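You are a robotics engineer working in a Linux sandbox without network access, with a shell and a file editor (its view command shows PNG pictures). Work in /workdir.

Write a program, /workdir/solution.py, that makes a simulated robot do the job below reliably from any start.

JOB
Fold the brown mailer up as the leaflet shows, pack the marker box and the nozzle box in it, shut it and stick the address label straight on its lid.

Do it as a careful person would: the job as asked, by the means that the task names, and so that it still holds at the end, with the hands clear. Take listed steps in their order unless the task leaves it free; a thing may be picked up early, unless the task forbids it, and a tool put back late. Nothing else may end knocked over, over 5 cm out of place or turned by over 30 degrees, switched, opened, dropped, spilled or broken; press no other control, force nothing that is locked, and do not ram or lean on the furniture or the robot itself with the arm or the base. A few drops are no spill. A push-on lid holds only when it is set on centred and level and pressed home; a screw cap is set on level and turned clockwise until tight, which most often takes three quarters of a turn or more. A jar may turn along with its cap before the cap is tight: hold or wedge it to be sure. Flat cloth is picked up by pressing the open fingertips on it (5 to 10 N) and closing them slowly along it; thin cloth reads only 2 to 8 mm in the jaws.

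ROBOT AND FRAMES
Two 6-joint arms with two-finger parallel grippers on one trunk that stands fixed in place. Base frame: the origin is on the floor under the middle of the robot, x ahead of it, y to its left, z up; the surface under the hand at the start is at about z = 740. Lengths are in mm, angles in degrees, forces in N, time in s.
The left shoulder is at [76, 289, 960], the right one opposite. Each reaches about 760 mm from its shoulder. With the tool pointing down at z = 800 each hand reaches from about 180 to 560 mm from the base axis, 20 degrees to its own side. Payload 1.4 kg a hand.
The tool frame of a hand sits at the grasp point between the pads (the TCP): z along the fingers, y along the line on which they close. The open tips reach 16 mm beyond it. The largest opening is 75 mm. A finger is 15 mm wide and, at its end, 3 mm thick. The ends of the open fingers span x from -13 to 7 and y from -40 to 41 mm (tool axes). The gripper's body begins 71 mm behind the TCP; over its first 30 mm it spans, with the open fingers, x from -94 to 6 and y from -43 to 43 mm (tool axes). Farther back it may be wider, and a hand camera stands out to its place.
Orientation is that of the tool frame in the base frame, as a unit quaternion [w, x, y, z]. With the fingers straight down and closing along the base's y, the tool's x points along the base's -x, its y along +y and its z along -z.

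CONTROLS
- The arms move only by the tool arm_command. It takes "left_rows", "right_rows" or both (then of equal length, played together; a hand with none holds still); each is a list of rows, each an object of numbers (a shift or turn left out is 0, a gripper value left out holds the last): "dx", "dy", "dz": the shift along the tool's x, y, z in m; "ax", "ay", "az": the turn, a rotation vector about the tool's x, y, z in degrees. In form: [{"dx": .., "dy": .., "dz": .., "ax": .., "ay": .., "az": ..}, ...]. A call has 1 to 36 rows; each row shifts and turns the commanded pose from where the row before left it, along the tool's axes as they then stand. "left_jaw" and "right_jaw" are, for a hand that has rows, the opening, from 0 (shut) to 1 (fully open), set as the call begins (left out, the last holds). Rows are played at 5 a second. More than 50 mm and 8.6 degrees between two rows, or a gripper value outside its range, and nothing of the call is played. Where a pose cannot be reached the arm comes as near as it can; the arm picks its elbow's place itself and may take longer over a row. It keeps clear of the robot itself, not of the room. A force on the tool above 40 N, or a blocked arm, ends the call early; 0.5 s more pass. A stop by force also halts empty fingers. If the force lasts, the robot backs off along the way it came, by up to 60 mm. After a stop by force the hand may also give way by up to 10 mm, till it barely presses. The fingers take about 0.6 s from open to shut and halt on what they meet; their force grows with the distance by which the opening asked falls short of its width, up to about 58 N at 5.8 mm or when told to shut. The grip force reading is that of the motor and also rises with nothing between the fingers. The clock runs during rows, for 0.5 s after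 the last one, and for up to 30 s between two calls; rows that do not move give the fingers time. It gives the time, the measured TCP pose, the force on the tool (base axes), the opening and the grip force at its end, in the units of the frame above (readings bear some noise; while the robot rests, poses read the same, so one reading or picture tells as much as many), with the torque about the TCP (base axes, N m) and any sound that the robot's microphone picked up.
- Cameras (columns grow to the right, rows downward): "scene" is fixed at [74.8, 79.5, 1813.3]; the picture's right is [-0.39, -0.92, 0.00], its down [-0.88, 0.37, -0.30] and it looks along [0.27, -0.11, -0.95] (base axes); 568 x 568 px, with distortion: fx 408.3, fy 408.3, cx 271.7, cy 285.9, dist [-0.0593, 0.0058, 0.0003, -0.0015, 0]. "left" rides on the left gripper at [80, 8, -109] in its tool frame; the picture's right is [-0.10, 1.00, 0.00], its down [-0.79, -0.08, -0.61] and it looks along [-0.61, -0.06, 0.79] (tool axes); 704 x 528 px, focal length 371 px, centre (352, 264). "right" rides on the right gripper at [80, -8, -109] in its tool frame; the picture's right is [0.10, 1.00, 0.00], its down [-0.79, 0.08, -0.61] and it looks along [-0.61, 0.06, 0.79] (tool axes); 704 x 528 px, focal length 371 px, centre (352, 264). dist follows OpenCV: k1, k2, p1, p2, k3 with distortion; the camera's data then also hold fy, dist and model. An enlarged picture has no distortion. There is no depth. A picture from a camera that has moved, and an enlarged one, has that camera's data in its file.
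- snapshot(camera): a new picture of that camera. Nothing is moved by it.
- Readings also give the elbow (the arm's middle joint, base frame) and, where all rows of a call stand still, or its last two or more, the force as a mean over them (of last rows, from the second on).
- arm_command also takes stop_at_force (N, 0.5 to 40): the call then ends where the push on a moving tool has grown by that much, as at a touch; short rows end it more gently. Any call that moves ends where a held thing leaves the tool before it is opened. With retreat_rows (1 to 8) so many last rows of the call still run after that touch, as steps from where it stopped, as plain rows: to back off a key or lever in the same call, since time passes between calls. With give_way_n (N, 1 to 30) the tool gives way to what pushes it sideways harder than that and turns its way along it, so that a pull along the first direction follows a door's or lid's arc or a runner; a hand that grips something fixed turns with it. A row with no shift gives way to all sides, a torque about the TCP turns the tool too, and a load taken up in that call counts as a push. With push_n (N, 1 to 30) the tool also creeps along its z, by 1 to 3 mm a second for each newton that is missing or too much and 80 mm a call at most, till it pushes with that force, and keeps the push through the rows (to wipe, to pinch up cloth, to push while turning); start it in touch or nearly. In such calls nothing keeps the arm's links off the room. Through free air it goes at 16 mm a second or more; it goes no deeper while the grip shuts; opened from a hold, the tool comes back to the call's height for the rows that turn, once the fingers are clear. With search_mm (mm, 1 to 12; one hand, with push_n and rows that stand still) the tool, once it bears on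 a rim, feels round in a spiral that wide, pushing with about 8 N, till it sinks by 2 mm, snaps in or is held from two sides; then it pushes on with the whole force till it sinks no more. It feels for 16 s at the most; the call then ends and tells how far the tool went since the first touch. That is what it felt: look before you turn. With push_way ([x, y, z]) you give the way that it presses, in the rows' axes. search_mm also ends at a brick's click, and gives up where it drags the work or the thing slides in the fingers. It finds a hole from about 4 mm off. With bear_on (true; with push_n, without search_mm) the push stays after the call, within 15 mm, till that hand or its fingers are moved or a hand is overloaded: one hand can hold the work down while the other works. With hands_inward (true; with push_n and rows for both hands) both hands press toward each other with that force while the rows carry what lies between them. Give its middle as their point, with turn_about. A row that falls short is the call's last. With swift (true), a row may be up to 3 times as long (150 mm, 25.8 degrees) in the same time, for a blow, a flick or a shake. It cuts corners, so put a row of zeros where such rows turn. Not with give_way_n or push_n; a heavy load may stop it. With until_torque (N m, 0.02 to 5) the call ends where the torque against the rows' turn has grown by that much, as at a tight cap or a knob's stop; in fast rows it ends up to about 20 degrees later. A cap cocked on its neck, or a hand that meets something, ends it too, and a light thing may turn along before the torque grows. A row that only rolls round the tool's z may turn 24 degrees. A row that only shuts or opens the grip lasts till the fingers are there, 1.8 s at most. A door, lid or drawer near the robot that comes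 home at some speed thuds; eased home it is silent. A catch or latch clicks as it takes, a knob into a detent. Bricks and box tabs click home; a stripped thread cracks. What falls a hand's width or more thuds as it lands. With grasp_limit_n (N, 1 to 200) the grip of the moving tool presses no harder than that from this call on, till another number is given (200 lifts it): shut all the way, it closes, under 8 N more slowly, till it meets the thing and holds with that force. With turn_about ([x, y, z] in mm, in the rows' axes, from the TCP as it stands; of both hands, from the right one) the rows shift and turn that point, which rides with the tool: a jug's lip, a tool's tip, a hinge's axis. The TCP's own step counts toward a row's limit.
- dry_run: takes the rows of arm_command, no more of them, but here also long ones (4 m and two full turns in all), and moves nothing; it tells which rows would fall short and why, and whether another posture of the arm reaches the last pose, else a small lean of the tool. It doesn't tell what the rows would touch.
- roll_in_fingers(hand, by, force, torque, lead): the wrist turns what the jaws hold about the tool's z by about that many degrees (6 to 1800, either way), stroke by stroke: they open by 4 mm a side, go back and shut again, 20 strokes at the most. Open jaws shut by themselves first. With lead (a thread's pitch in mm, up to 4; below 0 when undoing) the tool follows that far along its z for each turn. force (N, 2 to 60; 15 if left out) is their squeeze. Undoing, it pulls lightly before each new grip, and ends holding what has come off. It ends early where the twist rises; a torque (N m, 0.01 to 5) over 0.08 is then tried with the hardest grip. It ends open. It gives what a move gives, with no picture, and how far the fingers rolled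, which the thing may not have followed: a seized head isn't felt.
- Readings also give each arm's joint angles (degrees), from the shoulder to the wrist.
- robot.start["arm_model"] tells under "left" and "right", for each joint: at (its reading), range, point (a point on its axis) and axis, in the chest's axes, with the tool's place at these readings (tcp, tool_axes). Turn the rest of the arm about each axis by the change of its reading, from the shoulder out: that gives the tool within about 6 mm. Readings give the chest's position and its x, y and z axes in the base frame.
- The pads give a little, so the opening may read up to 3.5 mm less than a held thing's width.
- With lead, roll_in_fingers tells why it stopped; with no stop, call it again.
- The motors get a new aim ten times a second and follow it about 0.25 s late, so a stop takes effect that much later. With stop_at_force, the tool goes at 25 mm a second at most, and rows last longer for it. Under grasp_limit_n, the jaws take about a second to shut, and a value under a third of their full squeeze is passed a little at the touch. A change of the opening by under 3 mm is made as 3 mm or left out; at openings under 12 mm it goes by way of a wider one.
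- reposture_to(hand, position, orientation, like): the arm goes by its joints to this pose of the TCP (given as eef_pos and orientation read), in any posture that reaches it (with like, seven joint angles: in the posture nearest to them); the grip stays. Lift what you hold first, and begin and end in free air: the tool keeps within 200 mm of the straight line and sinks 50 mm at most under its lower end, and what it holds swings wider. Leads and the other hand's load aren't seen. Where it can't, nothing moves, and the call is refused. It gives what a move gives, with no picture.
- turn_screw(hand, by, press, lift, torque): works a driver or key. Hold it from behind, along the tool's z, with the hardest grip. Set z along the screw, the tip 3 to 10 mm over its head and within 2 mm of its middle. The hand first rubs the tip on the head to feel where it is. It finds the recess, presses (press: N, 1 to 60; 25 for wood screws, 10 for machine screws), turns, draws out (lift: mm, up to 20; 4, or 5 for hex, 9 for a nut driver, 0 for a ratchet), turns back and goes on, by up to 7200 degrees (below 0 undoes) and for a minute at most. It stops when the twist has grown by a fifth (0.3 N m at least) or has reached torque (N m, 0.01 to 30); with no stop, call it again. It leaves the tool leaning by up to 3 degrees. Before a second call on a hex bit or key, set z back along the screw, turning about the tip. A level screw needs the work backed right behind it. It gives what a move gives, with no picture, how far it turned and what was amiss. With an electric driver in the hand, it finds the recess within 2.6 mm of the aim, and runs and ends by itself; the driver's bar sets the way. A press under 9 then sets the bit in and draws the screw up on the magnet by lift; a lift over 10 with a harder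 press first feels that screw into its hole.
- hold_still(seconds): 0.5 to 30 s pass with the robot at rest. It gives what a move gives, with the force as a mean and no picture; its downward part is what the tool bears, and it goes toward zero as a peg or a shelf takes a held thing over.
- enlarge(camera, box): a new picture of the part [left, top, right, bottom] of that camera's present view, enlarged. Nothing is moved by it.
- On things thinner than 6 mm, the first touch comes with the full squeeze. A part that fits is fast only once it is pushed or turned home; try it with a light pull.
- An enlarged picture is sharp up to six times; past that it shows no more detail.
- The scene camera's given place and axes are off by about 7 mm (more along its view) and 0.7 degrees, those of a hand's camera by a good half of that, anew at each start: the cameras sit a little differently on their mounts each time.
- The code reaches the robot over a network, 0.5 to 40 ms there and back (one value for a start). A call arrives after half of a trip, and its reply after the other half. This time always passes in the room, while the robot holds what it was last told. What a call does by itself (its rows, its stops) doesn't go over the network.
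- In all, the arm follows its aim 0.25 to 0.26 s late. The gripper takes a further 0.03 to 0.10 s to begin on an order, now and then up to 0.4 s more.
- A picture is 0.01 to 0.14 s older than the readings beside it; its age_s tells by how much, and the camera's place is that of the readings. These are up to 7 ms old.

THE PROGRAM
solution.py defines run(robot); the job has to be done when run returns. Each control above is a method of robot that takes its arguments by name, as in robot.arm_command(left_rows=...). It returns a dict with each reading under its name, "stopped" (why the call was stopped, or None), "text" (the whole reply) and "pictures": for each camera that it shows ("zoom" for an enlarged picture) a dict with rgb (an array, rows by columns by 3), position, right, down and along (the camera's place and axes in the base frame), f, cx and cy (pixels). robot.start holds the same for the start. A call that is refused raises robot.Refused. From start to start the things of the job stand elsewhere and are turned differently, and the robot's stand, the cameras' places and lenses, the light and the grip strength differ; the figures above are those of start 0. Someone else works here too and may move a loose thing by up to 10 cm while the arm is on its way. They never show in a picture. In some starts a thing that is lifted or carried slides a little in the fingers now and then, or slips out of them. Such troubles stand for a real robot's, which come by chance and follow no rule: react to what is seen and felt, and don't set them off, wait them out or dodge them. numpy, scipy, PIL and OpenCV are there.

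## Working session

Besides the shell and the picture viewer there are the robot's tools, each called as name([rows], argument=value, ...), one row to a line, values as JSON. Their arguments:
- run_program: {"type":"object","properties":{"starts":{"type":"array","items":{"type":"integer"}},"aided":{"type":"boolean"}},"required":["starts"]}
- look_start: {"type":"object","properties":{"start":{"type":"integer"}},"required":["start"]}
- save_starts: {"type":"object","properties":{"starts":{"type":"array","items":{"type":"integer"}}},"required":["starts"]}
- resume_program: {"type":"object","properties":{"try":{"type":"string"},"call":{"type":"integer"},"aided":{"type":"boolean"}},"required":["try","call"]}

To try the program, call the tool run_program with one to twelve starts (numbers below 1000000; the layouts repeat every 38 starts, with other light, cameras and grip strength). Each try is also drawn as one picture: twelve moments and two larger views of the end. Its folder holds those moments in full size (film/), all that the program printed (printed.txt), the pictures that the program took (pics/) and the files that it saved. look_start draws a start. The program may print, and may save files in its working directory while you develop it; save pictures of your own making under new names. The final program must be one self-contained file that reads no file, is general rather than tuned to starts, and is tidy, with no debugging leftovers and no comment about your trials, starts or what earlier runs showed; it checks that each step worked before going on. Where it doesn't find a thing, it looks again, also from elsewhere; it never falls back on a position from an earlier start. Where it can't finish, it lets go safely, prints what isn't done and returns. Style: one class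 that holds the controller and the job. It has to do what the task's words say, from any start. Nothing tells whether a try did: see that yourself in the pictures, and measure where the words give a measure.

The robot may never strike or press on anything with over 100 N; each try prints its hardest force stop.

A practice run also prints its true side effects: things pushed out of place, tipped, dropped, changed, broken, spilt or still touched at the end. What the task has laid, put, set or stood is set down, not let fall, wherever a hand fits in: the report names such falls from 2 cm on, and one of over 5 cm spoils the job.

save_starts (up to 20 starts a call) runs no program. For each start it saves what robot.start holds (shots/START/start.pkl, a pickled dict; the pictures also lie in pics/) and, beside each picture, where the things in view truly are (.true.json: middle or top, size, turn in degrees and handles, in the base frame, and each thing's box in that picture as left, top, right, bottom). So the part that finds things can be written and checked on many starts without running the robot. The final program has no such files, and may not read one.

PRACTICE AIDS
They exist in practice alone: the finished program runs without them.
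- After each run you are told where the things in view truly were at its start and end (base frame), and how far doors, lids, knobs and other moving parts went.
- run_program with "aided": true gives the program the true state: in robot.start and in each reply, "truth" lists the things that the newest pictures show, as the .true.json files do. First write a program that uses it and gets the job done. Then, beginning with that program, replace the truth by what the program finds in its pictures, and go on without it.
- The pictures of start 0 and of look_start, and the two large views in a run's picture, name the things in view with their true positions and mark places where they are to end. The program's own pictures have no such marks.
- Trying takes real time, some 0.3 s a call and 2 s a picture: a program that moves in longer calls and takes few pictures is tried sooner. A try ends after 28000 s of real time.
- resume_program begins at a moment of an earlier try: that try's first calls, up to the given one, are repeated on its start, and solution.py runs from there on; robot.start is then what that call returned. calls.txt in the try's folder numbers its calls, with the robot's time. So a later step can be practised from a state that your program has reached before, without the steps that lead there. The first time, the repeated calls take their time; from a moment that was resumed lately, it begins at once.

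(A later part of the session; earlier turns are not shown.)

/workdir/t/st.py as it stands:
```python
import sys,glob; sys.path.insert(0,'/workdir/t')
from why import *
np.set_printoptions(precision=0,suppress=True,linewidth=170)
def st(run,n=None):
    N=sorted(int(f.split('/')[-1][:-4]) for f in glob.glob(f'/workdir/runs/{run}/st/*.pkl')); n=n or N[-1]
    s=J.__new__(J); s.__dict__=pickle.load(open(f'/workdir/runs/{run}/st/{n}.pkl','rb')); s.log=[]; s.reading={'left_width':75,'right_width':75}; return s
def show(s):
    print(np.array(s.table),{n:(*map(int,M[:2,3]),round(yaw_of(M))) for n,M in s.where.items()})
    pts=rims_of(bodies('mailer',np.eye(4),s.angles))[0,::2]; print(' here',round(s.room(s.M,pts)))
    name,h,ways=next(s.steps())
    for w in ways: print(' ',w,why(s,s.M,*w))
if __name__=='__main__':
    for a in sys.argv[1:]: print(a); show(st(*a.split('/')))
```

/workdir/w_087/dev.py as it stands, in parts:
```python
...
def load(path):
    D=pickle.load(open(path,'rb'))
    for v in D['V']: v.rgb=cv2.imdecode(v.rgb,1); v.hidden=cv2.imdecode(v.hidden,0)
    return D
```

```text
truly, at the end (base frame, mm): brown mailer middle [418.0, -154.0, 742.0], turned -105.0 degrees; marker box middle [411.0, 289.0, 758.0], turned 153.0 degrees; brown mailer inside top [422.0, -155.0, 743.0], turned -105.0 degrees; nozzle box middle [336.0, 327.0, 758.0], turned 153.0 degrees; address label middle [385.0, -485.0, 815.0], turned -80.0 degrees; brown mailer right inner wall middle [367.0, -345.0, 742.0], turned to -0.0 degrees (shut 90.0, open 0.0); label feeder middle [425.0, -478.0, 777.0], turned -80.0 degrees; brown mailer right wall top middle [376.0, -311.0, 742.0], turned to -0.0 degrees (shut 90.0, open 0.0); brown mailer right outer wall middle [386.0,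 -276.0, 742.0], turned to 0.0 degrees (shut 90.0, open 0.0); brown mailer right front ear middle [304.0, -243.0, 742.0], turned to 0.0 degrees (shut 90.0, open 0.0); brown mailer right back ear middle [479.0, -265.0, 767.0], turned to 87.7 degrees (shut 90.0, open 0.0); brown mailer front wall middle [332.0, -131.0, 742.0], turned to -0.0 degrees (shut 90.0, open 0.0); brown mailer right lid wing middle [561.0, -302.0, 742.0], turned to 0.0 degrees (shut 90.0, open 0.0); brown mailer back wall middle [504.0, -177.0, 741.0], turned to 0.0 degrees (shut 90.0, open 0.0); web order board middle [378.0, 317.0, 744.0], turned 153.0 degrees; brown mailer lid middle [588.0, -200.0, 742.0], turned to 0.0 degrees (shut 90.0, open 0.0)
truly, parts that move: brown mailer right front ear turns from 90 (shut) to 0 (open) degrees: -0 at the start, -0 to -0 on the way, 0 at the end; brown mailer front wall turns from 90 (shut) to 0 (open) degrees: 0 at the start, 0 to 0 on the way, -0 at the end; brown mailer right outer wall turns from 90 (shut) to 0 (open) degrees: -0 at the start, -0 to -0 on the way, 0 at the end; brown mailer right wall top turns from 90 (shut) to 0 (open) degrees: 0 at the start, 0 to 0 on the way, -0 at the end; brown mailer right inner wall turns from 90 (shut) to 0 (open) degrees: 0 at the start, 0 to 0 on the way, -0 at the end; brown mailer right back ear turns from 90 (shut) to 0 (open) degrees: 0 at the start, 0 to 148.1 on the way, 87.7 at the end; brown mailer left front ear turns from 90 (shut) to 0 (open) degrees: -0 at the start, -0 to -0 on the way, 0 at the end; brown mailer back wall turns from 90 (shut) to 0 (open) degrees: -0 at the start, -0 to -0 on the way, 0 at the end
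Trouble while trying to finish the job: there is no place for the mailer.
Not done: fold the left back ear, prise up the front wall, raise the front wall, fold the right front ear, fold the left front ear, raise the back wall, lock the first side wall, lock the second side wall, pack the marker box, pack the nozzle box, fold the right wing, fold the left wing, crease the tuck flap, shut the lid, stick the label on, press the label down.

start 237: the program ran to its end; ended at 1362 s after 788 calls; force stops 0; side effects: none; picture: runs/087_start237/film.png
truly, at the start (base frame, mm): brown mailer middle [487.0, -97.0, 741.0], turned -113.0 degrees; marker box middle [498.0, 334.0, 758.0], turned -88.0 degrees; brown mailer inside top [491.0, -98.0, 743.0], turned -113.0 degrees; nozzle box middle [501.0, 250.0, 758.0], turned -88.0 degrees; address label middle [545.0, -381.0, 815.0], turned -98.0 degrees; brown mailer left front ear middle [453.0, 44.0, 741.0], turned to -0.0 degrees (shut 90.0, open 0.0); web order board middle [489.0, 291.0, 744.0], turned -88.0 degrees; brown mailer right front ear middle [361.0, -167.0, 741.0], turned to -0.0 degrees (shut 90.0, open 0.0); brown mailer front wall middle [406.0, -62.0, 741.0], turned to 0.0 degrees (shut 90.0, open 0.0); brown mailer left inner wall middle [566.0, 84.0, 741.0], turned to 0.0 degrees (shut 90.0, open 0.0); brown mailer left wall top middle [552.0, 52.0, 741.0], turned to 0.0 degrees (shut 90.0, open 0.0); brown mailer right outer wall middle [437.0, -212.0, 741.0], turned to -0.0 degrees (shut 90.0, open 0.0); brown mailer right wall top middle [423.0, -245.0, 741.0], turned to 0.0 degrees (shut 90.0, open 0.0); brown mailer left outer wall middle [538.0, 19.0, 741.0],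 turned to -0.0 degrees (shut 90.0, open 0.0); brown mailer right inner wall middle [409.0, -278.0, 741.0], turned to 0.0 degrees (shut 90.0, open 0.0); brown mailer right back ear middle [522.0, -237.0, 741.0], turned to 0.0 degrees (shut 90.0, open 0.0)
truly, at the end (base frame, mm): brown mailer middle [356.0, 22.0, 741.0], turned -84.0 degrees; address label middle [362.0, -5.0, 806.0], turned -83.0 degrees; web order board middle [489.0, 291.0, 744.0], turned -88.0 degrees; brown mailer left wall top middle [346.0, 111.0, 807.0], turned to 86.8 degrees (shut 90.0, open 0.0); brown mailer left outer wall middle [346.0, 115.0, 774.0], turned to 89.6 degrees (shut 90.0, open 0.0); brown mailer left front ear middle [315.0, 108.0, 773.0], turned to 89.5 degrees (shut 90.0, open 0.0); brown mailer left inner wall middle [347.0, 108.0, 775.0], turned to 92.6 degrees (shut 90.0, open 0.0); brown mailer left lid wing middle [348.0, 104.0, 780.0], turned to 89.1 degrees (shut 90.0, open 0.0); label feeder middle [585.0, -387.0, 777.0], turned -98.0 degrees; brown mailer right wall top middle [366.0, -68.0, 806.0], turned to 92.7 degrees (shut 90.0, open 0.0); brown mailer right front ear middle [335.0, -71.0, 773.0], turned to 89.5 degrees (shut 90.0, open 0.0); brown mailer right outer wall middle [367.0, -71.0, 774.0], turned to 89.6 degrees (shut 90.0, open 0.0); brown mailer lid middle [357.0, 22.0, 804.0], turned to 91.3 degrees (shut 90.0, open 0.0); brown mailer right inner wall middle [366.0, -64.0, 774.0], turned to 86.7 degrees (shut 90.0, open 0.0); brown mailer right lid wing middle [366.0, -59.0, 780.0], turned to 91.6 degrees (shut 90.0, open 0.0); brown mailer front wall middle [300.0, 15.0, 774.0], turned to 89.3 degrees (shut 90.0, open 0.0)
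truly, parts that move: brown mailer left front ear turns from 90 (shut) to 0 (open) degrees: -0 at the start, -7.2 to 149.9 on the way, 89.5 at the end; brown mailer right front ear turns from 90 (shut) to 0 (open) degrees: -0 at the start, -7.2 to 149.9 on the way, 89.5 at the end; brown mailer front wall turns from 90 (shut) to 0 (open) degrees: 0 at the start, 0 to 138.5 on the way, 89.3 at the end; brown mailer left inner wall turns from 90 (shut) to 0 (open) degrees: 0 at the start, 0 to 110.2 on the way, 92.6 at the end; brown mailer left wall top turns from 90 (shut) to 0 (open) degrees: 0 at the start, -0.6 to 89.7 on the way, 86.8 at the end; brown mailer right outer wall turns from 90 (shut) to 0 (open) degrees: -0 at the start, -1.2 to 90.4 on the way, 89.6 at the end; brown mailer right wall top turns from 90 (shut) to 0 (open) degrees: 0 at the start, -0.7 to 98.3 on the way, 92.7 at the end; brown mailer left outer wall turns from 90 (shut) to 0 (open) degrees: -0 at the start, -3.8 to 90.6 on the way, 89.6 at the end
Trouble while trying to pack the nozzle box: the nozzle box has moved.
Trouble while trying to pack the nozzle box: the nozzle box is not where it was.
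Not done: get the label straight on the lid.

start 238: the program ran to its end; ended at 1207 s after 698 calls; force stops 0; side effects: parcel label is still touched; picture: runs/087_start238/film.png
truly, at the start (base frame, mm): brown mailer middle [368.0, -25.0, 741.0], turned -88.0 degrees; marker box middle [394.0, 466.0, 758.0], turned -68.0 degrees; brown mailer inside top [372.0, -25.0, 743.0], turned -88.0 degrees; nozzle box middle [425.0, 388.0, 758.0], turned -68.0 degrees; address label middle [484.0, -400.0, 815.0], turned -70.0 degrees; brown mailer front wall middle [280.0, -27.0, 741.0], turned to 0.0 degrees (shut 90.0, open 0.0); brown mailer right front ear middle [284.0, -142.0, 741.0], turned to -0.0 degrees (shut 90.0, open 0.0); brown mailer left front ear middle [277.0, 88.0, 741.0], turned to -0.0 degrees (shut 90.0, open 0.0); brown mailer left inner wall middle [362.0, 172.0, 741.0], turned to 0.0 degrees (shut 90.0, open 0.0); brown mailer left wall top middle [363.0, 137.0, 741.0], turned to 0.0 degrees (shut 90.0, open 0.0); brown mailer right outer wall middle [372.0, -151.0, 741.0], turned to -0.0 degrees (shut 90.0, open 0.0); brown mailer left outer wall middle [365.0, 101.0, 741.0], turned to -0.0 degrees (shut 90.0, open 0.0); brown mailer right wall top middle [373.0, -186.0, 741.0], turned to 0.0 degrees (shut 90.0, open 0.0); brown mailer back wall middle [457.0, -22.0, 741.0], turned to -0.0 degrees (shut 90.0, open 0.0); brown mailer right inner wall middle [374.0, -222.0, 741.0], turned to 0.0 degrees (shut 90.0, open 0.0); brown mailer right back ear middle [459.0, -137.0, 741.0], turned to 0.0 degrees (shut 90.0, open 0.0)
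truly, at the end (base frame, mm): address label middle [315.0, -423.0, 889.0], turned -55.0 degrees; web order board middle [400.0, 423.0, 744.0], turned -68.0 degrees; label feeder middle [522.0, -386.0, 777.0], turned -70.0 degrees; brown mailer right wall top middle [387.0, -128.0, 806.0], turned to 92.6 degrees (shut 90.0, open 0.0); brown mailer right outer wall middle [387.0, -131.0, 774.0], turned to 89.6 degrees (shut 90.0, open 0.0); brown mailer right inner wall middle [386.0, -124.0, 774.0], turned to 86.8 degrees (shut 90.0, open 0.0); brown mailer left wall top middle [368.0, 52.0, 806.0], turned to 91.8 degrees (shut 90.0, open 0.0); brown mailer left outer wall middle [367.0, 55.0, 774.0], turned to 89.6 degrees (shut 90.0, open 0.0); brown mailer front wall middle [321.0, -44.0, 774.0], turned to 89.2 degrees (shut 90.0, open 0.0); brown mailer tuck flap middle [324.0, -44.0, 773.0], turned to 88.4 degrees (shut 90.0, open 0.0); brown mailer lid middle [378.0, -38.0, 804.0], turned to 91.2 degrees (shut 90.0, open 0.0); brown mailer left inner wall middle [368.0, 48.0, 774.0], turned to 87.6 degrees (shut 90.0, open 0.0); brown mailer left lid wing middle [370.0, 43.0, 780.0], turned to 91.1 degrees (shut 90.0, open 0.0); web order leaflet middle [689.0, 374.0, 873.0], turned -92.0 degrees; brown mailer back wall middle [433.0, -32.0, 774.0], turned to 91.2 degrees (shut 90.0, open 0.0)
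truly, parts that move: brown mailer front wall turns from 90 (shut) to 0 (open) degrees: 0 at the start, 0 to 139.8 on the way, 89.2 at the end; brown mailer right front ear turns from 90 (shut) to 0 (open) degrees: -0 at the start, -10.1 to 149.9 on the way, 89.5 at the end; brown mailer left front ear turns from 90 (shut) to 0 (open) degrees: -0 at the start, -10.1 to 149.9 on the way, 89.5 at the end; brown mailer left inner wall turns from 90 (shut) to 0 (open) degrees: 0 at the start, 0 to 107.9 on the way, 87.6 at the end; brown mailer left wall top turns from 90 (shut) to 0 (open) degrees: 0 at the start, -0.7 to 94.2 on the way, 91.8 at the end; brown mailer right outer wall turns from 90 (shut) to 0 (open) degrees: -0 at the start, -1.3 to 90.4 on the way, 89.6 at the end; brown mailer left outer wall turns from 90 (shut) to 0 (open) degrees: -0 at the start, -0.8 to 90.4 on the way, 89.6 at the end; brown mailer right wall top turns from 90 (shut) to 0 (open) degrees: 0 at the start, -0.7 to 98.5 on the way, 92.6 at the end
Trouble while trying to stick the label on: the right hand missed the label.
Trouble while trying to finish the job: there is no place for the mailer.
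Not done: stick the label on, press the label down.

start 241: the program ran to its end; ended at 1355 s after 780 calls; force stops 0; side effects: none; picture: runs/087_start241/film.png
truly, at the start (base frame, mm): brown mailer middle [287.0, 113.0, 741.0], turned -102.0 degrees; marker box middle [345.0, 510.0, 758.0], turned -28.0 degrees; brown mailer inside top [291.0, 112.0, 743.0], turned -102.0 degrees; nozzle box middle [419.0, 471.0, 758.0], turned -28.0 degrees; address label middle [417.0, -276.0, 815.0], turned -60.0 degrees; brown mailer right outer wall middle [260.0, -10.0, 741.0], turned to -0.0 degrees (shut 90.0, open 0.0); brown mailer right wall top middle [252.0, -45.0, 741.0], turned to 0.0 degrees (shut 90.0, open 0.0); brown mailer right back ear middle [348.0, -18.0, 741.0], turned to 0.0 degrees (shut 90.0, open 0.0); brown mailer right front ear middle [176.0, 20.0, 741.0], turned to -0.0 degrees (shut 90.0, open 0.0); brown mailer right inner wall middle [244.0, -79.0, 741.0], turned to 0.0 degrees (shut 90.0, open 0.0); brown mailer back wall middle [374.0, 94.0, 741.0], turned to -0.0 degrees (shut 90.0, open 0.0); brown mailer front wall middle [200.0, 132.0, 741.0], turned to 0.0 degrees (shut 90.0, open 0.0); brown mailer right lid wing middle [436.0, -28.0, 741.0], turned to 0.0 degrees (shut 90.0, open 0.0); brown mailer lid middle [459.0, 75.0, 741.0], turned to -0.0 degrees (shut 90.0, open 0.0); brown mailer left outer wall middle [314.0, 236.0, 741.0], turned to -0.0 degrees (shut 90.0, open 0.0); web order board middle [378.0, 482.0, 744.0], turned -28.0 degrees
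truly, at the end (base frame, mm): address label middle [401.0, -59.0, 806.0], turned -83.0 degrees; web order board middle [378.0, 482.0, 744.0], turned -28.0 degrees; label feeder middle [452.0, -256.0, 777.0], turned -60.0 degrees; brown mailer right wall top middle [410.0, -121.0, 806.0], turned to 93.4 degrees (shut 90.0, open 0.0); brown mailer right front ear middle [379.0, -125.0, 773.0], turned to 89.5 degrees (shut 90.0, open 0.0); brown mailer right outer wall middle [411.0, -125.0, 774.0], turned to 89.6 degrees (shut 90.0, open 0.0); brown mailer right inner wall middle [410.0, -118.0, 774.0], turned to 86.0 degrees (shut 90.0, open 0.0); brown mailer right lid wing middle [411.0, -113.0, 780.0], turned to 89.1 degrees (shut 90.0, open 0.0); web order leaflet middle [645.0, 420.0, 873.0], turned -90.0 degrees; brown mailer left wall top middle [391.0, 58.0, 806.0], turned to 91.3 degrees (shut 90.0, open 0.0); brown mailer left front ear middle [359.0, 54.0, 773.0], turned to 89.5 degrees (shut 90.0, open 0.0); brown mailer left outer wall middle [391.0, 61.0, 774.0], turned to 89.6 degrees (shut 90.0, open 0.0); brown mailer front wall middle [344.0, -38.0, 774.0], turned to 89.3 degrees (shut 90.0, open 0.0); brown mailer tuck flap middle [347.0, -38.0, 773.0], turned to 88.3 degrees (shut 90.0, open 0.0); brown mailer left inner wall middle [391.0, 54.0, 774.0], turned to 88.1 degrees (shut 90.0, open 0.0); brown mailer left lid wing middle [393.0, 50.0, 780.0], turned to 89.2 degrees (shut 90.0, open 0.0)
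truly, parts that move: brown mailer right outer wall turns from 90 (shut) to 0 (open) degrees: -0 at the start, -0.7 to 90.4 on the way, 89.6 at the end; brown mailer right wall top turns from 90 (shut) to 0 (open) degrees: 0 at the start, 0 to 98.5 on the way, 93.4 at the end; brown mailer right back ear turns from 90 (shut) to 0 (open) degrees: 0 at the start, 0 to 146.5 on the way, 89.5 at the end; brown mailer right front ear turns from 90 (shut) to 0 (open) degrees: -0 at the start, -5.4 to 149.9 on the way, 89.5 at the end; brown mailer right inner wall turns from 90 (shut) to 0 (open) degrees: 0 at the start, -0.2 to 97.9 on the way, 86 at the end; brown mailer back wall turns from 90 (shut) to 0 (open) degrees: -0 at the start, -0.4 to 91.2 on the way, 91.1 at the end; brown mailer front wall turns from 90 (shut) to 0 (open) degrees: 0 at the start, 0 to 137.6 on the way, 89.3 at the end; brown mailer right lid wing turns from 90 (shut) to 0 (open) degrees: 0 at the start, 0 to 149.8 on the way, 89.1 at the end
The mailer is folded, packed, shut and labelled.

start 243: the program ran to its end; ended at 1313 s after 678 calls; force stops 0; side effects: none; picture: runs/087_start243/film.png
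truly, at the start (base frame, mm): brown mailer middle [352.0, -96.0, 741.0], turned -88.0 degrees; marker box middle [396.0, 333.0, 758.0], turned -107.0 degrees; brown mailer inside top [356.0, -95.0, 743.0], turned -88.0 degrees; nozzle box middle [371.0, 253.0, 758.0], turned -107.0 degrees; brown mailer front wall middle [263.0, -99.0, 741.0], turned to 0.0 degrees (shut 90.0, open 0.0); brown mailer right front ear middle [268.0, -214.0, 741.0], turned to -0.0 degrees (shut 90.0, open 0.0); brown mailer right outer wall middle [356.0, -222.0, 741.0], turned to -0.0 degrees (shut 90.0, open 0.0); brown mailer right wall top middle [358.0, -257.0, 741.0], turned to 0.0 degrees (shut 90.0, open 0.0); brown mailer back wall middle [441.0, -93.0, 741.0], turned to -0.0 degrees (shut 90.0, open 0.0); brown mailer left front ear middle [260.0, 16.0, 741.0], turned to -0.0 degrees (shut 90.0, open 0.0); brown mailer right back ear middle [444.0, -208.0, 741.0], turned to 0.0 degrees (shut 90.0, open 0.0); brown mailer left inner wall middle [345.0, 101.0, 741.0], turned to 0.0 degrees (shut 90.0, open 0.0); brown mailer right inner wall middle [359.0, -293.0, 741.0], turned to 0.0 degrees (shut 90.0, open 0.0); brown mailer left wall top middle [346.0, 66.0, 741.0], turned to 0.0 degrees (shut 90.0, open 0.0); brown mailer left outer wall middle [348.0, 30.0, 741.0], turned to -0.0 degrees (shut 90.0, open 0.0); brown mailer left back ear middle [436.0, 22.0, 741.0], turned to 0.0 degrees (shut 90.0, open 0.0)
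truly, at the end (base frame, mm): brown mailer middle [374.0, -5.0, 741.0], turned -96.0 degrees; address label middle [370.0, -29.0, 806.0], turned -96.0 degrees; label feeder middle [440.0, -490.0, 777.0], turned -96.0 degrees; brown mailer right wall top middle [365.0, -95.0, 806.0], turned to 93.1 degrees (shut 90.0, open 0.0); brown mailer right outer wall middle [365.0, -98.0, 774.0], turned to 89.6 degrees (shut 90.0, open 0.0); brown mailer right front ear middle [333.0, -91.0, 773.0], turned to 89.5 degrees (shut 90.0, open 0.0); brown mailer right inner wall middle [365.0, -91.0, 774.0], turned to 86.2 degrees (shut 90.0, open 0.0); brown mailer right lid wing middle [367.0, -86.0, 780.0], turned to 90.7 degrees (shut 90.0, open 0.0); web order board middle [374.0, 296.0, 744.0], turned -107.0 degrees; brown mailer lid middle [375.0, -5.0, 804.0], turned to 91.3 degrees (shut 90.0, open 0.0); brown mailer front wall middle [318.0, 1.0, 774.0], turned to 89.3 degrees (shut 90.0, open 0.0); brown mailer tuck flap middle [321.0, 1.0, 773.0], turned to 88.3 degrees (shut 90.0, open 0.0)
truly, parts that move: brown mailer front wall turns from 90 (shut) to 0 (open) degrees: 0 at the start, 0 to 138.3 on the way, 89.3 at the end; brown mailer right front ear turns from 90 (shut) to 0 (open) degrees: -0 at the start, -6.8 to 149.6 on the way, 89.5 at the end; brown mailer right outer wall turns from 90 (shut) to 0 (open) degrees: -0 at the start, -1.7 to 90.4 on the way, 89.6 at the end; brown mailer right wall top turns from 90 (shut) to 0 (open) degrees: 0 at the start, -0.1 to 99.2 on the way, 93.1 at the end; brown mailer back wall turns from 90 (shut) to 0 (open) degrees: -0 at the start, -0.3 to 91.2 on the way, 91.1 at the end; brown mailer left front ear turns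 from 90 (shut) to 0 (open) degrees: -0 at the start, -6.8 to 150.3 on the way, 89.5 at the end; brown mailer right back ear turns from 90 (shut) to 0 (open) degrees: 0 at the start, 0 to 149.2 on the way, 89.5 at the end; brown mailer left inner wall turns from 90 (shut) to 0 (open) degrees: 0 at the start, 0 to 111.3 on the way, 87.8 at the end
The mailer is folded, packed, shut and labelled.

start 244: the program ran to its end; ended at 1296 s after 748 calls; force stops 0; side effects: none; picture: runs/087_start244/film.png
truly, at the start (base frame, mm): brown mailer middle [282.0, -9.0, 741.0], turned -120.0 degrees; marker box middle [369.0, 345.0, 758.0], turned -154.0 degrees; brown mailer inside top [286.0, -11.0, 743.0], turned -120.0 degrees; nozzle box middle [293.0, 309.0, 758.0], turned -154.0 degrees; address label middle [440.0, -427.0, 815.0], turned -96.0 degrees; brown mailer right back ear middle [301.0, -153.0, 741.0], turned to 0.0 degrees (shut 90.0, open 0.0); brown mailer back wall middle [360.0, -54.0, 741.0], turned to -0.0 degrees (shut 90.0, open 0.0); brown mailer right outer wall middle [220.0, -118.0, 741.0], turned to -0.0 degrees (shut 90.0, open 0.0); brown mailer right lid wing middle [383.0, -189.0, 741.0], turned to 0.0 degrees (shut 90.0, open 0.0); brown mailer lid middle [435.0, -97.0, 741.0], turned to -0.0 degrees (shut 90.0, open 0.0); brown mailer left front ear middle [264.0, 134.0, 741.0], turned to -0.0 degrees (shut 90.0, open 0.0); brown mailer right wall top middle [202.0, -150.0, 741.0], turned to 0.0 degrees (shut 90.0, open 0.0); brown mailer left wall top middle [363.0, 131.0, 741.0], turned to 0.0 degrees (shut 90.0, open 0.0); brown mailer left outer wall middle [345.0, 100.0, 741.0], turned to -0.0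 degrees (shut 90.0, open 0.0); brown mailer left inner wall middle [381.0, 162.0, 741.0], turned to 0.0 degrees (shut 90.0, open 0.0); brown mailer right inner wall middle [184.0, -180.0, 741.0], turned to 0.0 degrees (shut 90.0, open 0.0)
truly, at the end (base frame, mm): brown mailer middle [375.0, 45.0, 741.0], turned -92.0 degrees; address label middle [376.0, 21.0, 806.0], turned -92.0 degrees; web order board middle [326.0, 336.0, 744.0], turned -154.0 degrees; label feeder middle [480.0, -431.0, 777.0], turned -96.0 degrees; brown mailer left wall top middle [377.0, 136.0, 806.0], turned to 91.3 degrees (shut 90.0, open 0.0); brown mailer left front ear middle [345.0, 136.0, 773.0], turned to 89.5 degrees (shut 90.0, open 0.0); brown mailer left outer wall middle [377.0, 139.0, 774.0], turned to 89.6 degrees (shut 90.0, open 0.0); brown mailer left inner wall middle [377.0, 132.0, 774.0], turned to 88.0 degrees (shut 90.0, open 0.0); brown mailer left lid wing middle [378.0, 126.0, 780.0], turned to 93.2 degrees (shut 90.0, open 0.0); web order leaflet middle [644.0, 330.0, 873.0], turned -89.0 degrees; brown mailer right wall top middle [372.0, -45.0, 806.0], turned to 92.9 degrees (shut 90.0, open 0.0); brown mailer right front ear middle [341.0, -44.0, 773.0], turned to 89.5 degrees (shut 90.0, open 0.0); brown mailer right outer wall middle [372.0, -48.0, 774.0], turned to 89.6 degrees (shut 90.0, open 0.0); brown mailer lid middle [375.0, 45.0, 804.0], turned to 91.3 degrees (shut 90.0, open 0.0); brown mailer front wall middle [318.0, 47.0, 774.0], turned to 89.3 degrees (shut 90.0, open 0.0); brown mailer tuck flap middle [321.0, 47.0, 773.0], turned to 88.3 degrees (shut 90.0, open 0.0)
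truly, parts that move: brown mailer right back ear turns from 90 (shut) to 0 (open) degrees: 0 at the start, 0 to 148.5 on the way, 89.5 at the end; brown mailer back wall turns from 90 (shut) to 0 (open) degrees: -0 at the start, -0.3 to 91.2 on the way, 91.1 at the end; brown mailer right outer wall turns from 90 (shut) to 0 (open) degrees: -0 at the start, -0.1 to 90.4 on the way, 89.6 at the end; brown mailer right lid wing turns from 90 (shut) to 0 (open) degrees: 0 at the start, 0 to 152.5 on the way, 91 at the end; brown mailer lid turns from 90 (shut) to 0 (open) degrees: -0 at the start, -5.6 to 91.3 on the way, 91.3 at the end; brown mailer left front ear turns from 90 (shut) to 0 (open) degrees: -0 at the start, -9.7 to 149.8 on the way, 89.5 at the end; brown mailer right wall top turns from 90 (shut) to 0 (open) degrees: 0 at the start, -0.8 to 99.2 on the way, 92.9 at the end; brown mailer left wall top turns from 90 (shut) to 0 (open) degrees: 0 at the start, -0.7 to 94.1 on the way, 91.3 at the end
The mailer is folded, packed, shut and labelled.

start 246: the program ran to its end; ended at 1505 s after 785 calls; force stops 1, the hardest at 40 N; side effects: none; picture: runs/087_start246/film.png
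truly, at the start (base frame, mm): brown mailer middle [278.0, 24.0, 741.0], turned -101.0 degrees; marker box middle [410.0, 493.0, 758.0], turned -160.0 degrees; brown mailer inside top [282.0, 23.0, 743.0], turned -101.0 degrees; nozzle box middle [331.0, 465.0, 758.0], turned -160.0 degrees; address label middle [382.0, -331.0, 815.0], turned -77.0 degrees; brown mailer front wall middle [191.0, 42.0, 741.0], turned to 0.0 degrees (shut 90.0, open 0.0); brown mailer back wall middle [365.0, 7.0, 741.0], turned to -0.0 degrees (shut 90.0, open 0.0); brown mailer right outer wall middle [253.0, -99.0, 741.0], turned to -0.0 degrees (shut 90.0, open 0.0); brown mailer right back ear middle [341.0, -106.0, 741.0], turned to 0.0 degrees (shut 90.0, open 0.0); brown mailer right wall top middle [246.0, -135.0, 741.0], turned to 0.0 degrees (shut 90.0, open 0.0); brown mailer left outer wall middle [303.0, 148.0, 741.0], turned to -0.0 degrees (shut 90.0, open 0.0); brown mailer left front ear middle [215.0, 154.0, 741.0], turned to -0.0 degrees (shut 90.0, open 0.0); brown mailer left back ear middle [386.0, 120.0, 741.0], turned to 0.0 degrees (shut 90.0, open 0.0); brown mailer left inner wall middle [317.0, 217.0, 741.0], turned to 0.0 degrees (shut 90.0, open 0.0); brown mailer right inner wall middle [239.0, -169.0, 741.0], turned to 0.0 degrees (shut 90.0, open 0.0); brown mailer lid middle [451.0, -11.0, 741.0], turned to -0.0 degrees (shut 90.0, open 0.0)
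truly, at the end (base frame, mm): brown mailer middle [387.0, -32.0, 741.0], turned -81.0 degrees; address label middle [393.0, -59.0, 806.0], turned -81.0 degrees; label feeder middle [422.0, -322.0, 777.0], turned -77.0 degrees; web order board middle [367.0, 488.0, 744.0], turned -160.0 degrees; brown mailer right wall top middle [400.0, -121.0, 806.0], turned to 92.6 degrees (shut 90.0, open 0.0); brown mailer right front ear middle [369.0, -126.0, 773.0], turned to 89.5 degrees (shut 90.0, open 0.0); brown mailer right outer wall middle [401.0, -124.0, 774.0], turned to 89.6 degrees (shut 90.0, open 0.0); brown mailer right inner wall middle [400.0, -117.0, 774.0], turned to 86.7 degrees (shut 90.0, open 0.0); brown mailer front wall middle [330.0, -41.0, 774.0], turned to 89.3 degrees (shut 90.0, open 0.0); brown mailer tuck flap middle [333.0, -40.0, 773.0], turned to 88.3 degrees (shut 90.0, open 0.0); brown mailer lid middle [387.0, -32.0, 804.0], turned to 91.3 degrees (shut 90.0, open 0.0); brown mailer back wall middle [442.0, -24.0, 774.0], turned to 91.1 degrees (shut 90.0, open 0.0)
truly, parts that move: brown mailer front wall turns from 90 (shut) to 0 (open) degrees: 0 at the start, 0 to 141.8 on the way, 89.3 at the end; brown mailer back wall turns from 90 (shut) to 0 (open) degrees: -0 at the start, -0.3 to 91.2 on the way, 91.1 at the end; brown mailer right outer wall turns from 90 (shut) to 0 (open) degrees: -0 at the start, -0.2 to 90.4 on the way, 89.6 at the end; brown mailer right back ear turns from 90 (shut) to 0 (open) degrees: 0 at the start, 0 to 146.4 on the way, 89.5 at the end; brown mailer right wall top turns from 90 (shut) to 0 (open) degrees: 0 at the start, -0.1 to 99.2 on the way, 92.6 at the end; brown mailer left outer wall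 turns from 90 (shut) to 0 (open) degrees: -0 at the start, -2.9 to 90.3 on the way, 89.6 at the end; brown mailer left front ear turns from 90 (shut) to 0 (open) degrees: -0 at the start, -14.1 to 149.7 on the way, 89.5 at the end; brown mailer left back ear turns from 90 (shut) to 0 (open) degrees: 0 at the start, 0 to 150.2 on the way, 89.5 at the end
The mailer is folded, packed, shut and labelled.
```

```bash
cd /workdir; cat t/why.py; cat t/arr.py; for k in 229 232 236 238; do ls runs/087_start$k/pics | wc -l; tail -12 runs/087_start$k/calls.txt | tr '\n' ';'; echo; done; ls runs/087_start236/pics | tr '\n' ' '; cat runs/087_start236/pics/$(ls runs/087_start236/pics | grep json | tail -1); python -c "
import pickle; E=pickle.load(open('t/edges.pkl','rb')); print([(k,E[k]) for k in (1,4,8,10)])"
```

```text
import sys; sys.path.insert(0,'/workdir/t')
from plan import *
def why(s,M,*way):
    rec=[]
    class W(type(s)):
        def follow(g,h,path,**k):
            f=sys._getframe(1); fr=[]
            while f and f.f_code.co_name!='rehearse':
                if f.f_code.co_name not in('move','travel','bear'): fr.append('%s:%d'%(f.f_code.co_name,f.f_lineno))
                f=f.f_back
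            g.fr=fr[0]; return super().follow(h,path,**k)
        def apart(g,h,c,r,postures):
            o,z=g.spheres(OTHER[h],postures[OTHER[h]],g.jaw[OTHER[h]]); D=np.linalg.norm(c[...,None,:]-o,axis=-1)-z-r[:,None]
            k='cmd' if postures is g.sent else 'goal'
            if hasattr(g,'fr') and c.ndim==3:
                i=np.unravel_index(D.argmin(),D.shape); rec.append((D.min().round(),k,'arm',g.fr,h[0],int(i[-2]),int(i[-1]))); rec.append((box_gap(c,r,PLATFORM).min().round(),k,'platform',g.fr,h[0]))
            return super().apart(h,c,r,postures)
        def clearance(g,h,q,jaw,touching=()):
            if hasattr(g,'fr') and np.ndim(q)==2:
                c,r=g.spheres(h,q,jaw)
                for n in g.where:
                    if n not in touching: rec.append((min(box_gap(c,r,(F@b.centre,b.half)).min() for F,b in g.parts(n)).round(),n,g.fr,h[0]))
            return super().clearance(h,q,jaw,touching)
        def move(g,*a,**k):
            try: super().move(*a,**k)
            except RuntimeError as e: rec.append((-99,str(e),sys._getframe(1).f_lineno)); raise
        def travel(g,*a,**k):
            try: super().travel(*a,**k)
            except RuntimeError as e: rec.append((-99,str(e),sys._getframe(1).f_lineno)); raise
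    t=copy.copy(s); t.__class__=W; r=t.rehearse(M,*way)
    return round(r),[' '.join(map(str,x)) for x in sorted(rec,key=lambda x:x[0])[:3] if x[0]<12]
if __name__=='__main__':
    s=setup(35)
    for sp in((408,-31,-90),(395,0,-90),(440,0,-90),(400,-150,-90),(380,-150,-120),(450,60,-60)):
        for h in HANDS: print(sp,h,*why(s,flat(*sp),(),'front_wall',h))
    s.locked=HANDS; s.angles={n:90. for n in PANELS}; s.angles['bottom']=0
    for end in(1,-1): print(why(s,flat(380,0,-90),('label','feeder'),'label','right',end,55))
import sys,time; sys.path.insert(0,'/workdir/t')
from st import *
for a in sys.argv[1:]:
    s=st(*a.split('/')); s.pressed=False; name,h,ways=next(s.steps()); ways=list(ways); t=time.time()
    try: w=Job.arrange(s,ways)
    except RuntimeError as e: print(a,name,e); continue
    if w[0] in('carry','drag'):
        M=w[1]; pts=rims_of(bodies('mailer',np.eye(4),s.angles))[0,::2]; print(a,name,w[0],M[:2,3],round(yaw_of(M)),'room %.0f'%s.room(M,pts),'%.0fs'%(time.time()-t))
        for x in ways:
            y=why(s,M,*x)
            if y[0]>-25: print('   ',x,y)
    else: print(a,name,w,why(s,s.M,*w),'%.0fs'%(time.time()-t))
428
794 1545.4 s enlarge;795 1545.5 s snapshot;796 1545.9 s enlarge;797 1546.0 s snapshot;798 1546.0 s snapshot;799 1549.9 s arm_command;800 1549.9 s snapshot;801 1551.8 s arm_command;802 1555.7 s arm_command;803 1556.4 s reposture_to;804 1556.4 s snapshot;805 1558.5 s arm_command;
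400
732 1343.6 s arm_command;733 1344.4 s arm_command;734 1347.7 s arm_command;735 1356.3 s hold_still;736 1358.2 s arm_command;737 1362.0 s arm_command;738 1363.3 s arm_command;739 1369.1 s arm_command;740 1369.2 s enlarge;741 1369.2 s snapshot;742 1369.3 s snapshot;743 1375.1 s arm_command;
86
91 171.7 s arm_command;92 172.6 s arm_command;93 173.6 s arm_command;94 174.5 s arm_command;95 183.0 s hold_still;96 186.6 s arm_command;97 188.6 s arm_command;98 190.9 s arm_command;99 192.8 s arm_command;100 199.3 s arm_command;101 199.4 s enlarge;102 199.4 s snapshot;
414
687 1187.3 s enlarge;688 1187.3 s snapshot;689 1187.3 s snapshot;690 1189.6 s arm_command;691 1189.6 s snapshot;692 1191.8 s arm_command;693 1196.5 s arm_command;694 1196.5 s snapshot;695 1199.9 s arm_command;696 1204.3 s arm_command;697 1204.3 s snapshot;698 1207.1 s arm_command;
000_left.json 000_left.png 000_right.json 000_right.png 000_scene.json 000_scene.png 004_zoom.json 004_zoom.png 005_left.json 005_left.png 006_right.json 006_right.png 009_left.json 009_left.png 011_zoom.json 011_zoom.png 014_left.json 014_left.png 016_left.json 016_left.png 019_left.json 019_left.png 021_left.json 021_left.png 024_left.json 024_left.png 026_left.json 026_left.png 029_left.json 029_left.png 031_left.json 031_left.png 033_left.json 033_left.png 037_right.json 037_right.png 040_right.json 040_right.png 042_right.json 042_right.png 045_right.json 045_right.png 048_right.json 048_right.png 050_right.json 050_right.png 053_right.json 053_right.png 055_right.json 055_right.png 058_right.json 058_right.png 062_zoom.json 062_zoom.png 063_zoom.json 063_zoom.png 064_left.json 064_left.png 065_right.json 065_right.png 068_left.json 068_left.png 071_right.json 071_right.png 079_zoom.json 079_zoom.png 080_left.json 080_left.png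 081_right.json 081_right.png 087_zoom.json 087_zoom.png 088_left.json 088_left.png 089_right.json 089_right.png 104_zoom.json 104_zoom.png 105_left.json 105_left.png 106_right.json 106_right.png 124_zoom.json 124_zoom.png 125_right.json 125_right.png {"position": [236.2, -450.5, 1057.9], "right": [-0.621, 0.7826, -0.0436], "down": [0.5886, 0.5024, 0.6334], "along": [0.5175, 0.3677, -0.7726], "f": 370.6, "cx": 352.0, "cy": 264.0, "age_s": 0.021}[(1, (np.float64(355.8504038089034), np.float64(961.8504038089034))), (4, (np.float64(96.02671098134283), np.float64(594.0267109813428))), (8, (np.float64(210.62374700946754), np.float64(816.6237470094675))), (10, (np.float64(213.90044984205866), np.float64(645.9004498420586)))]
```

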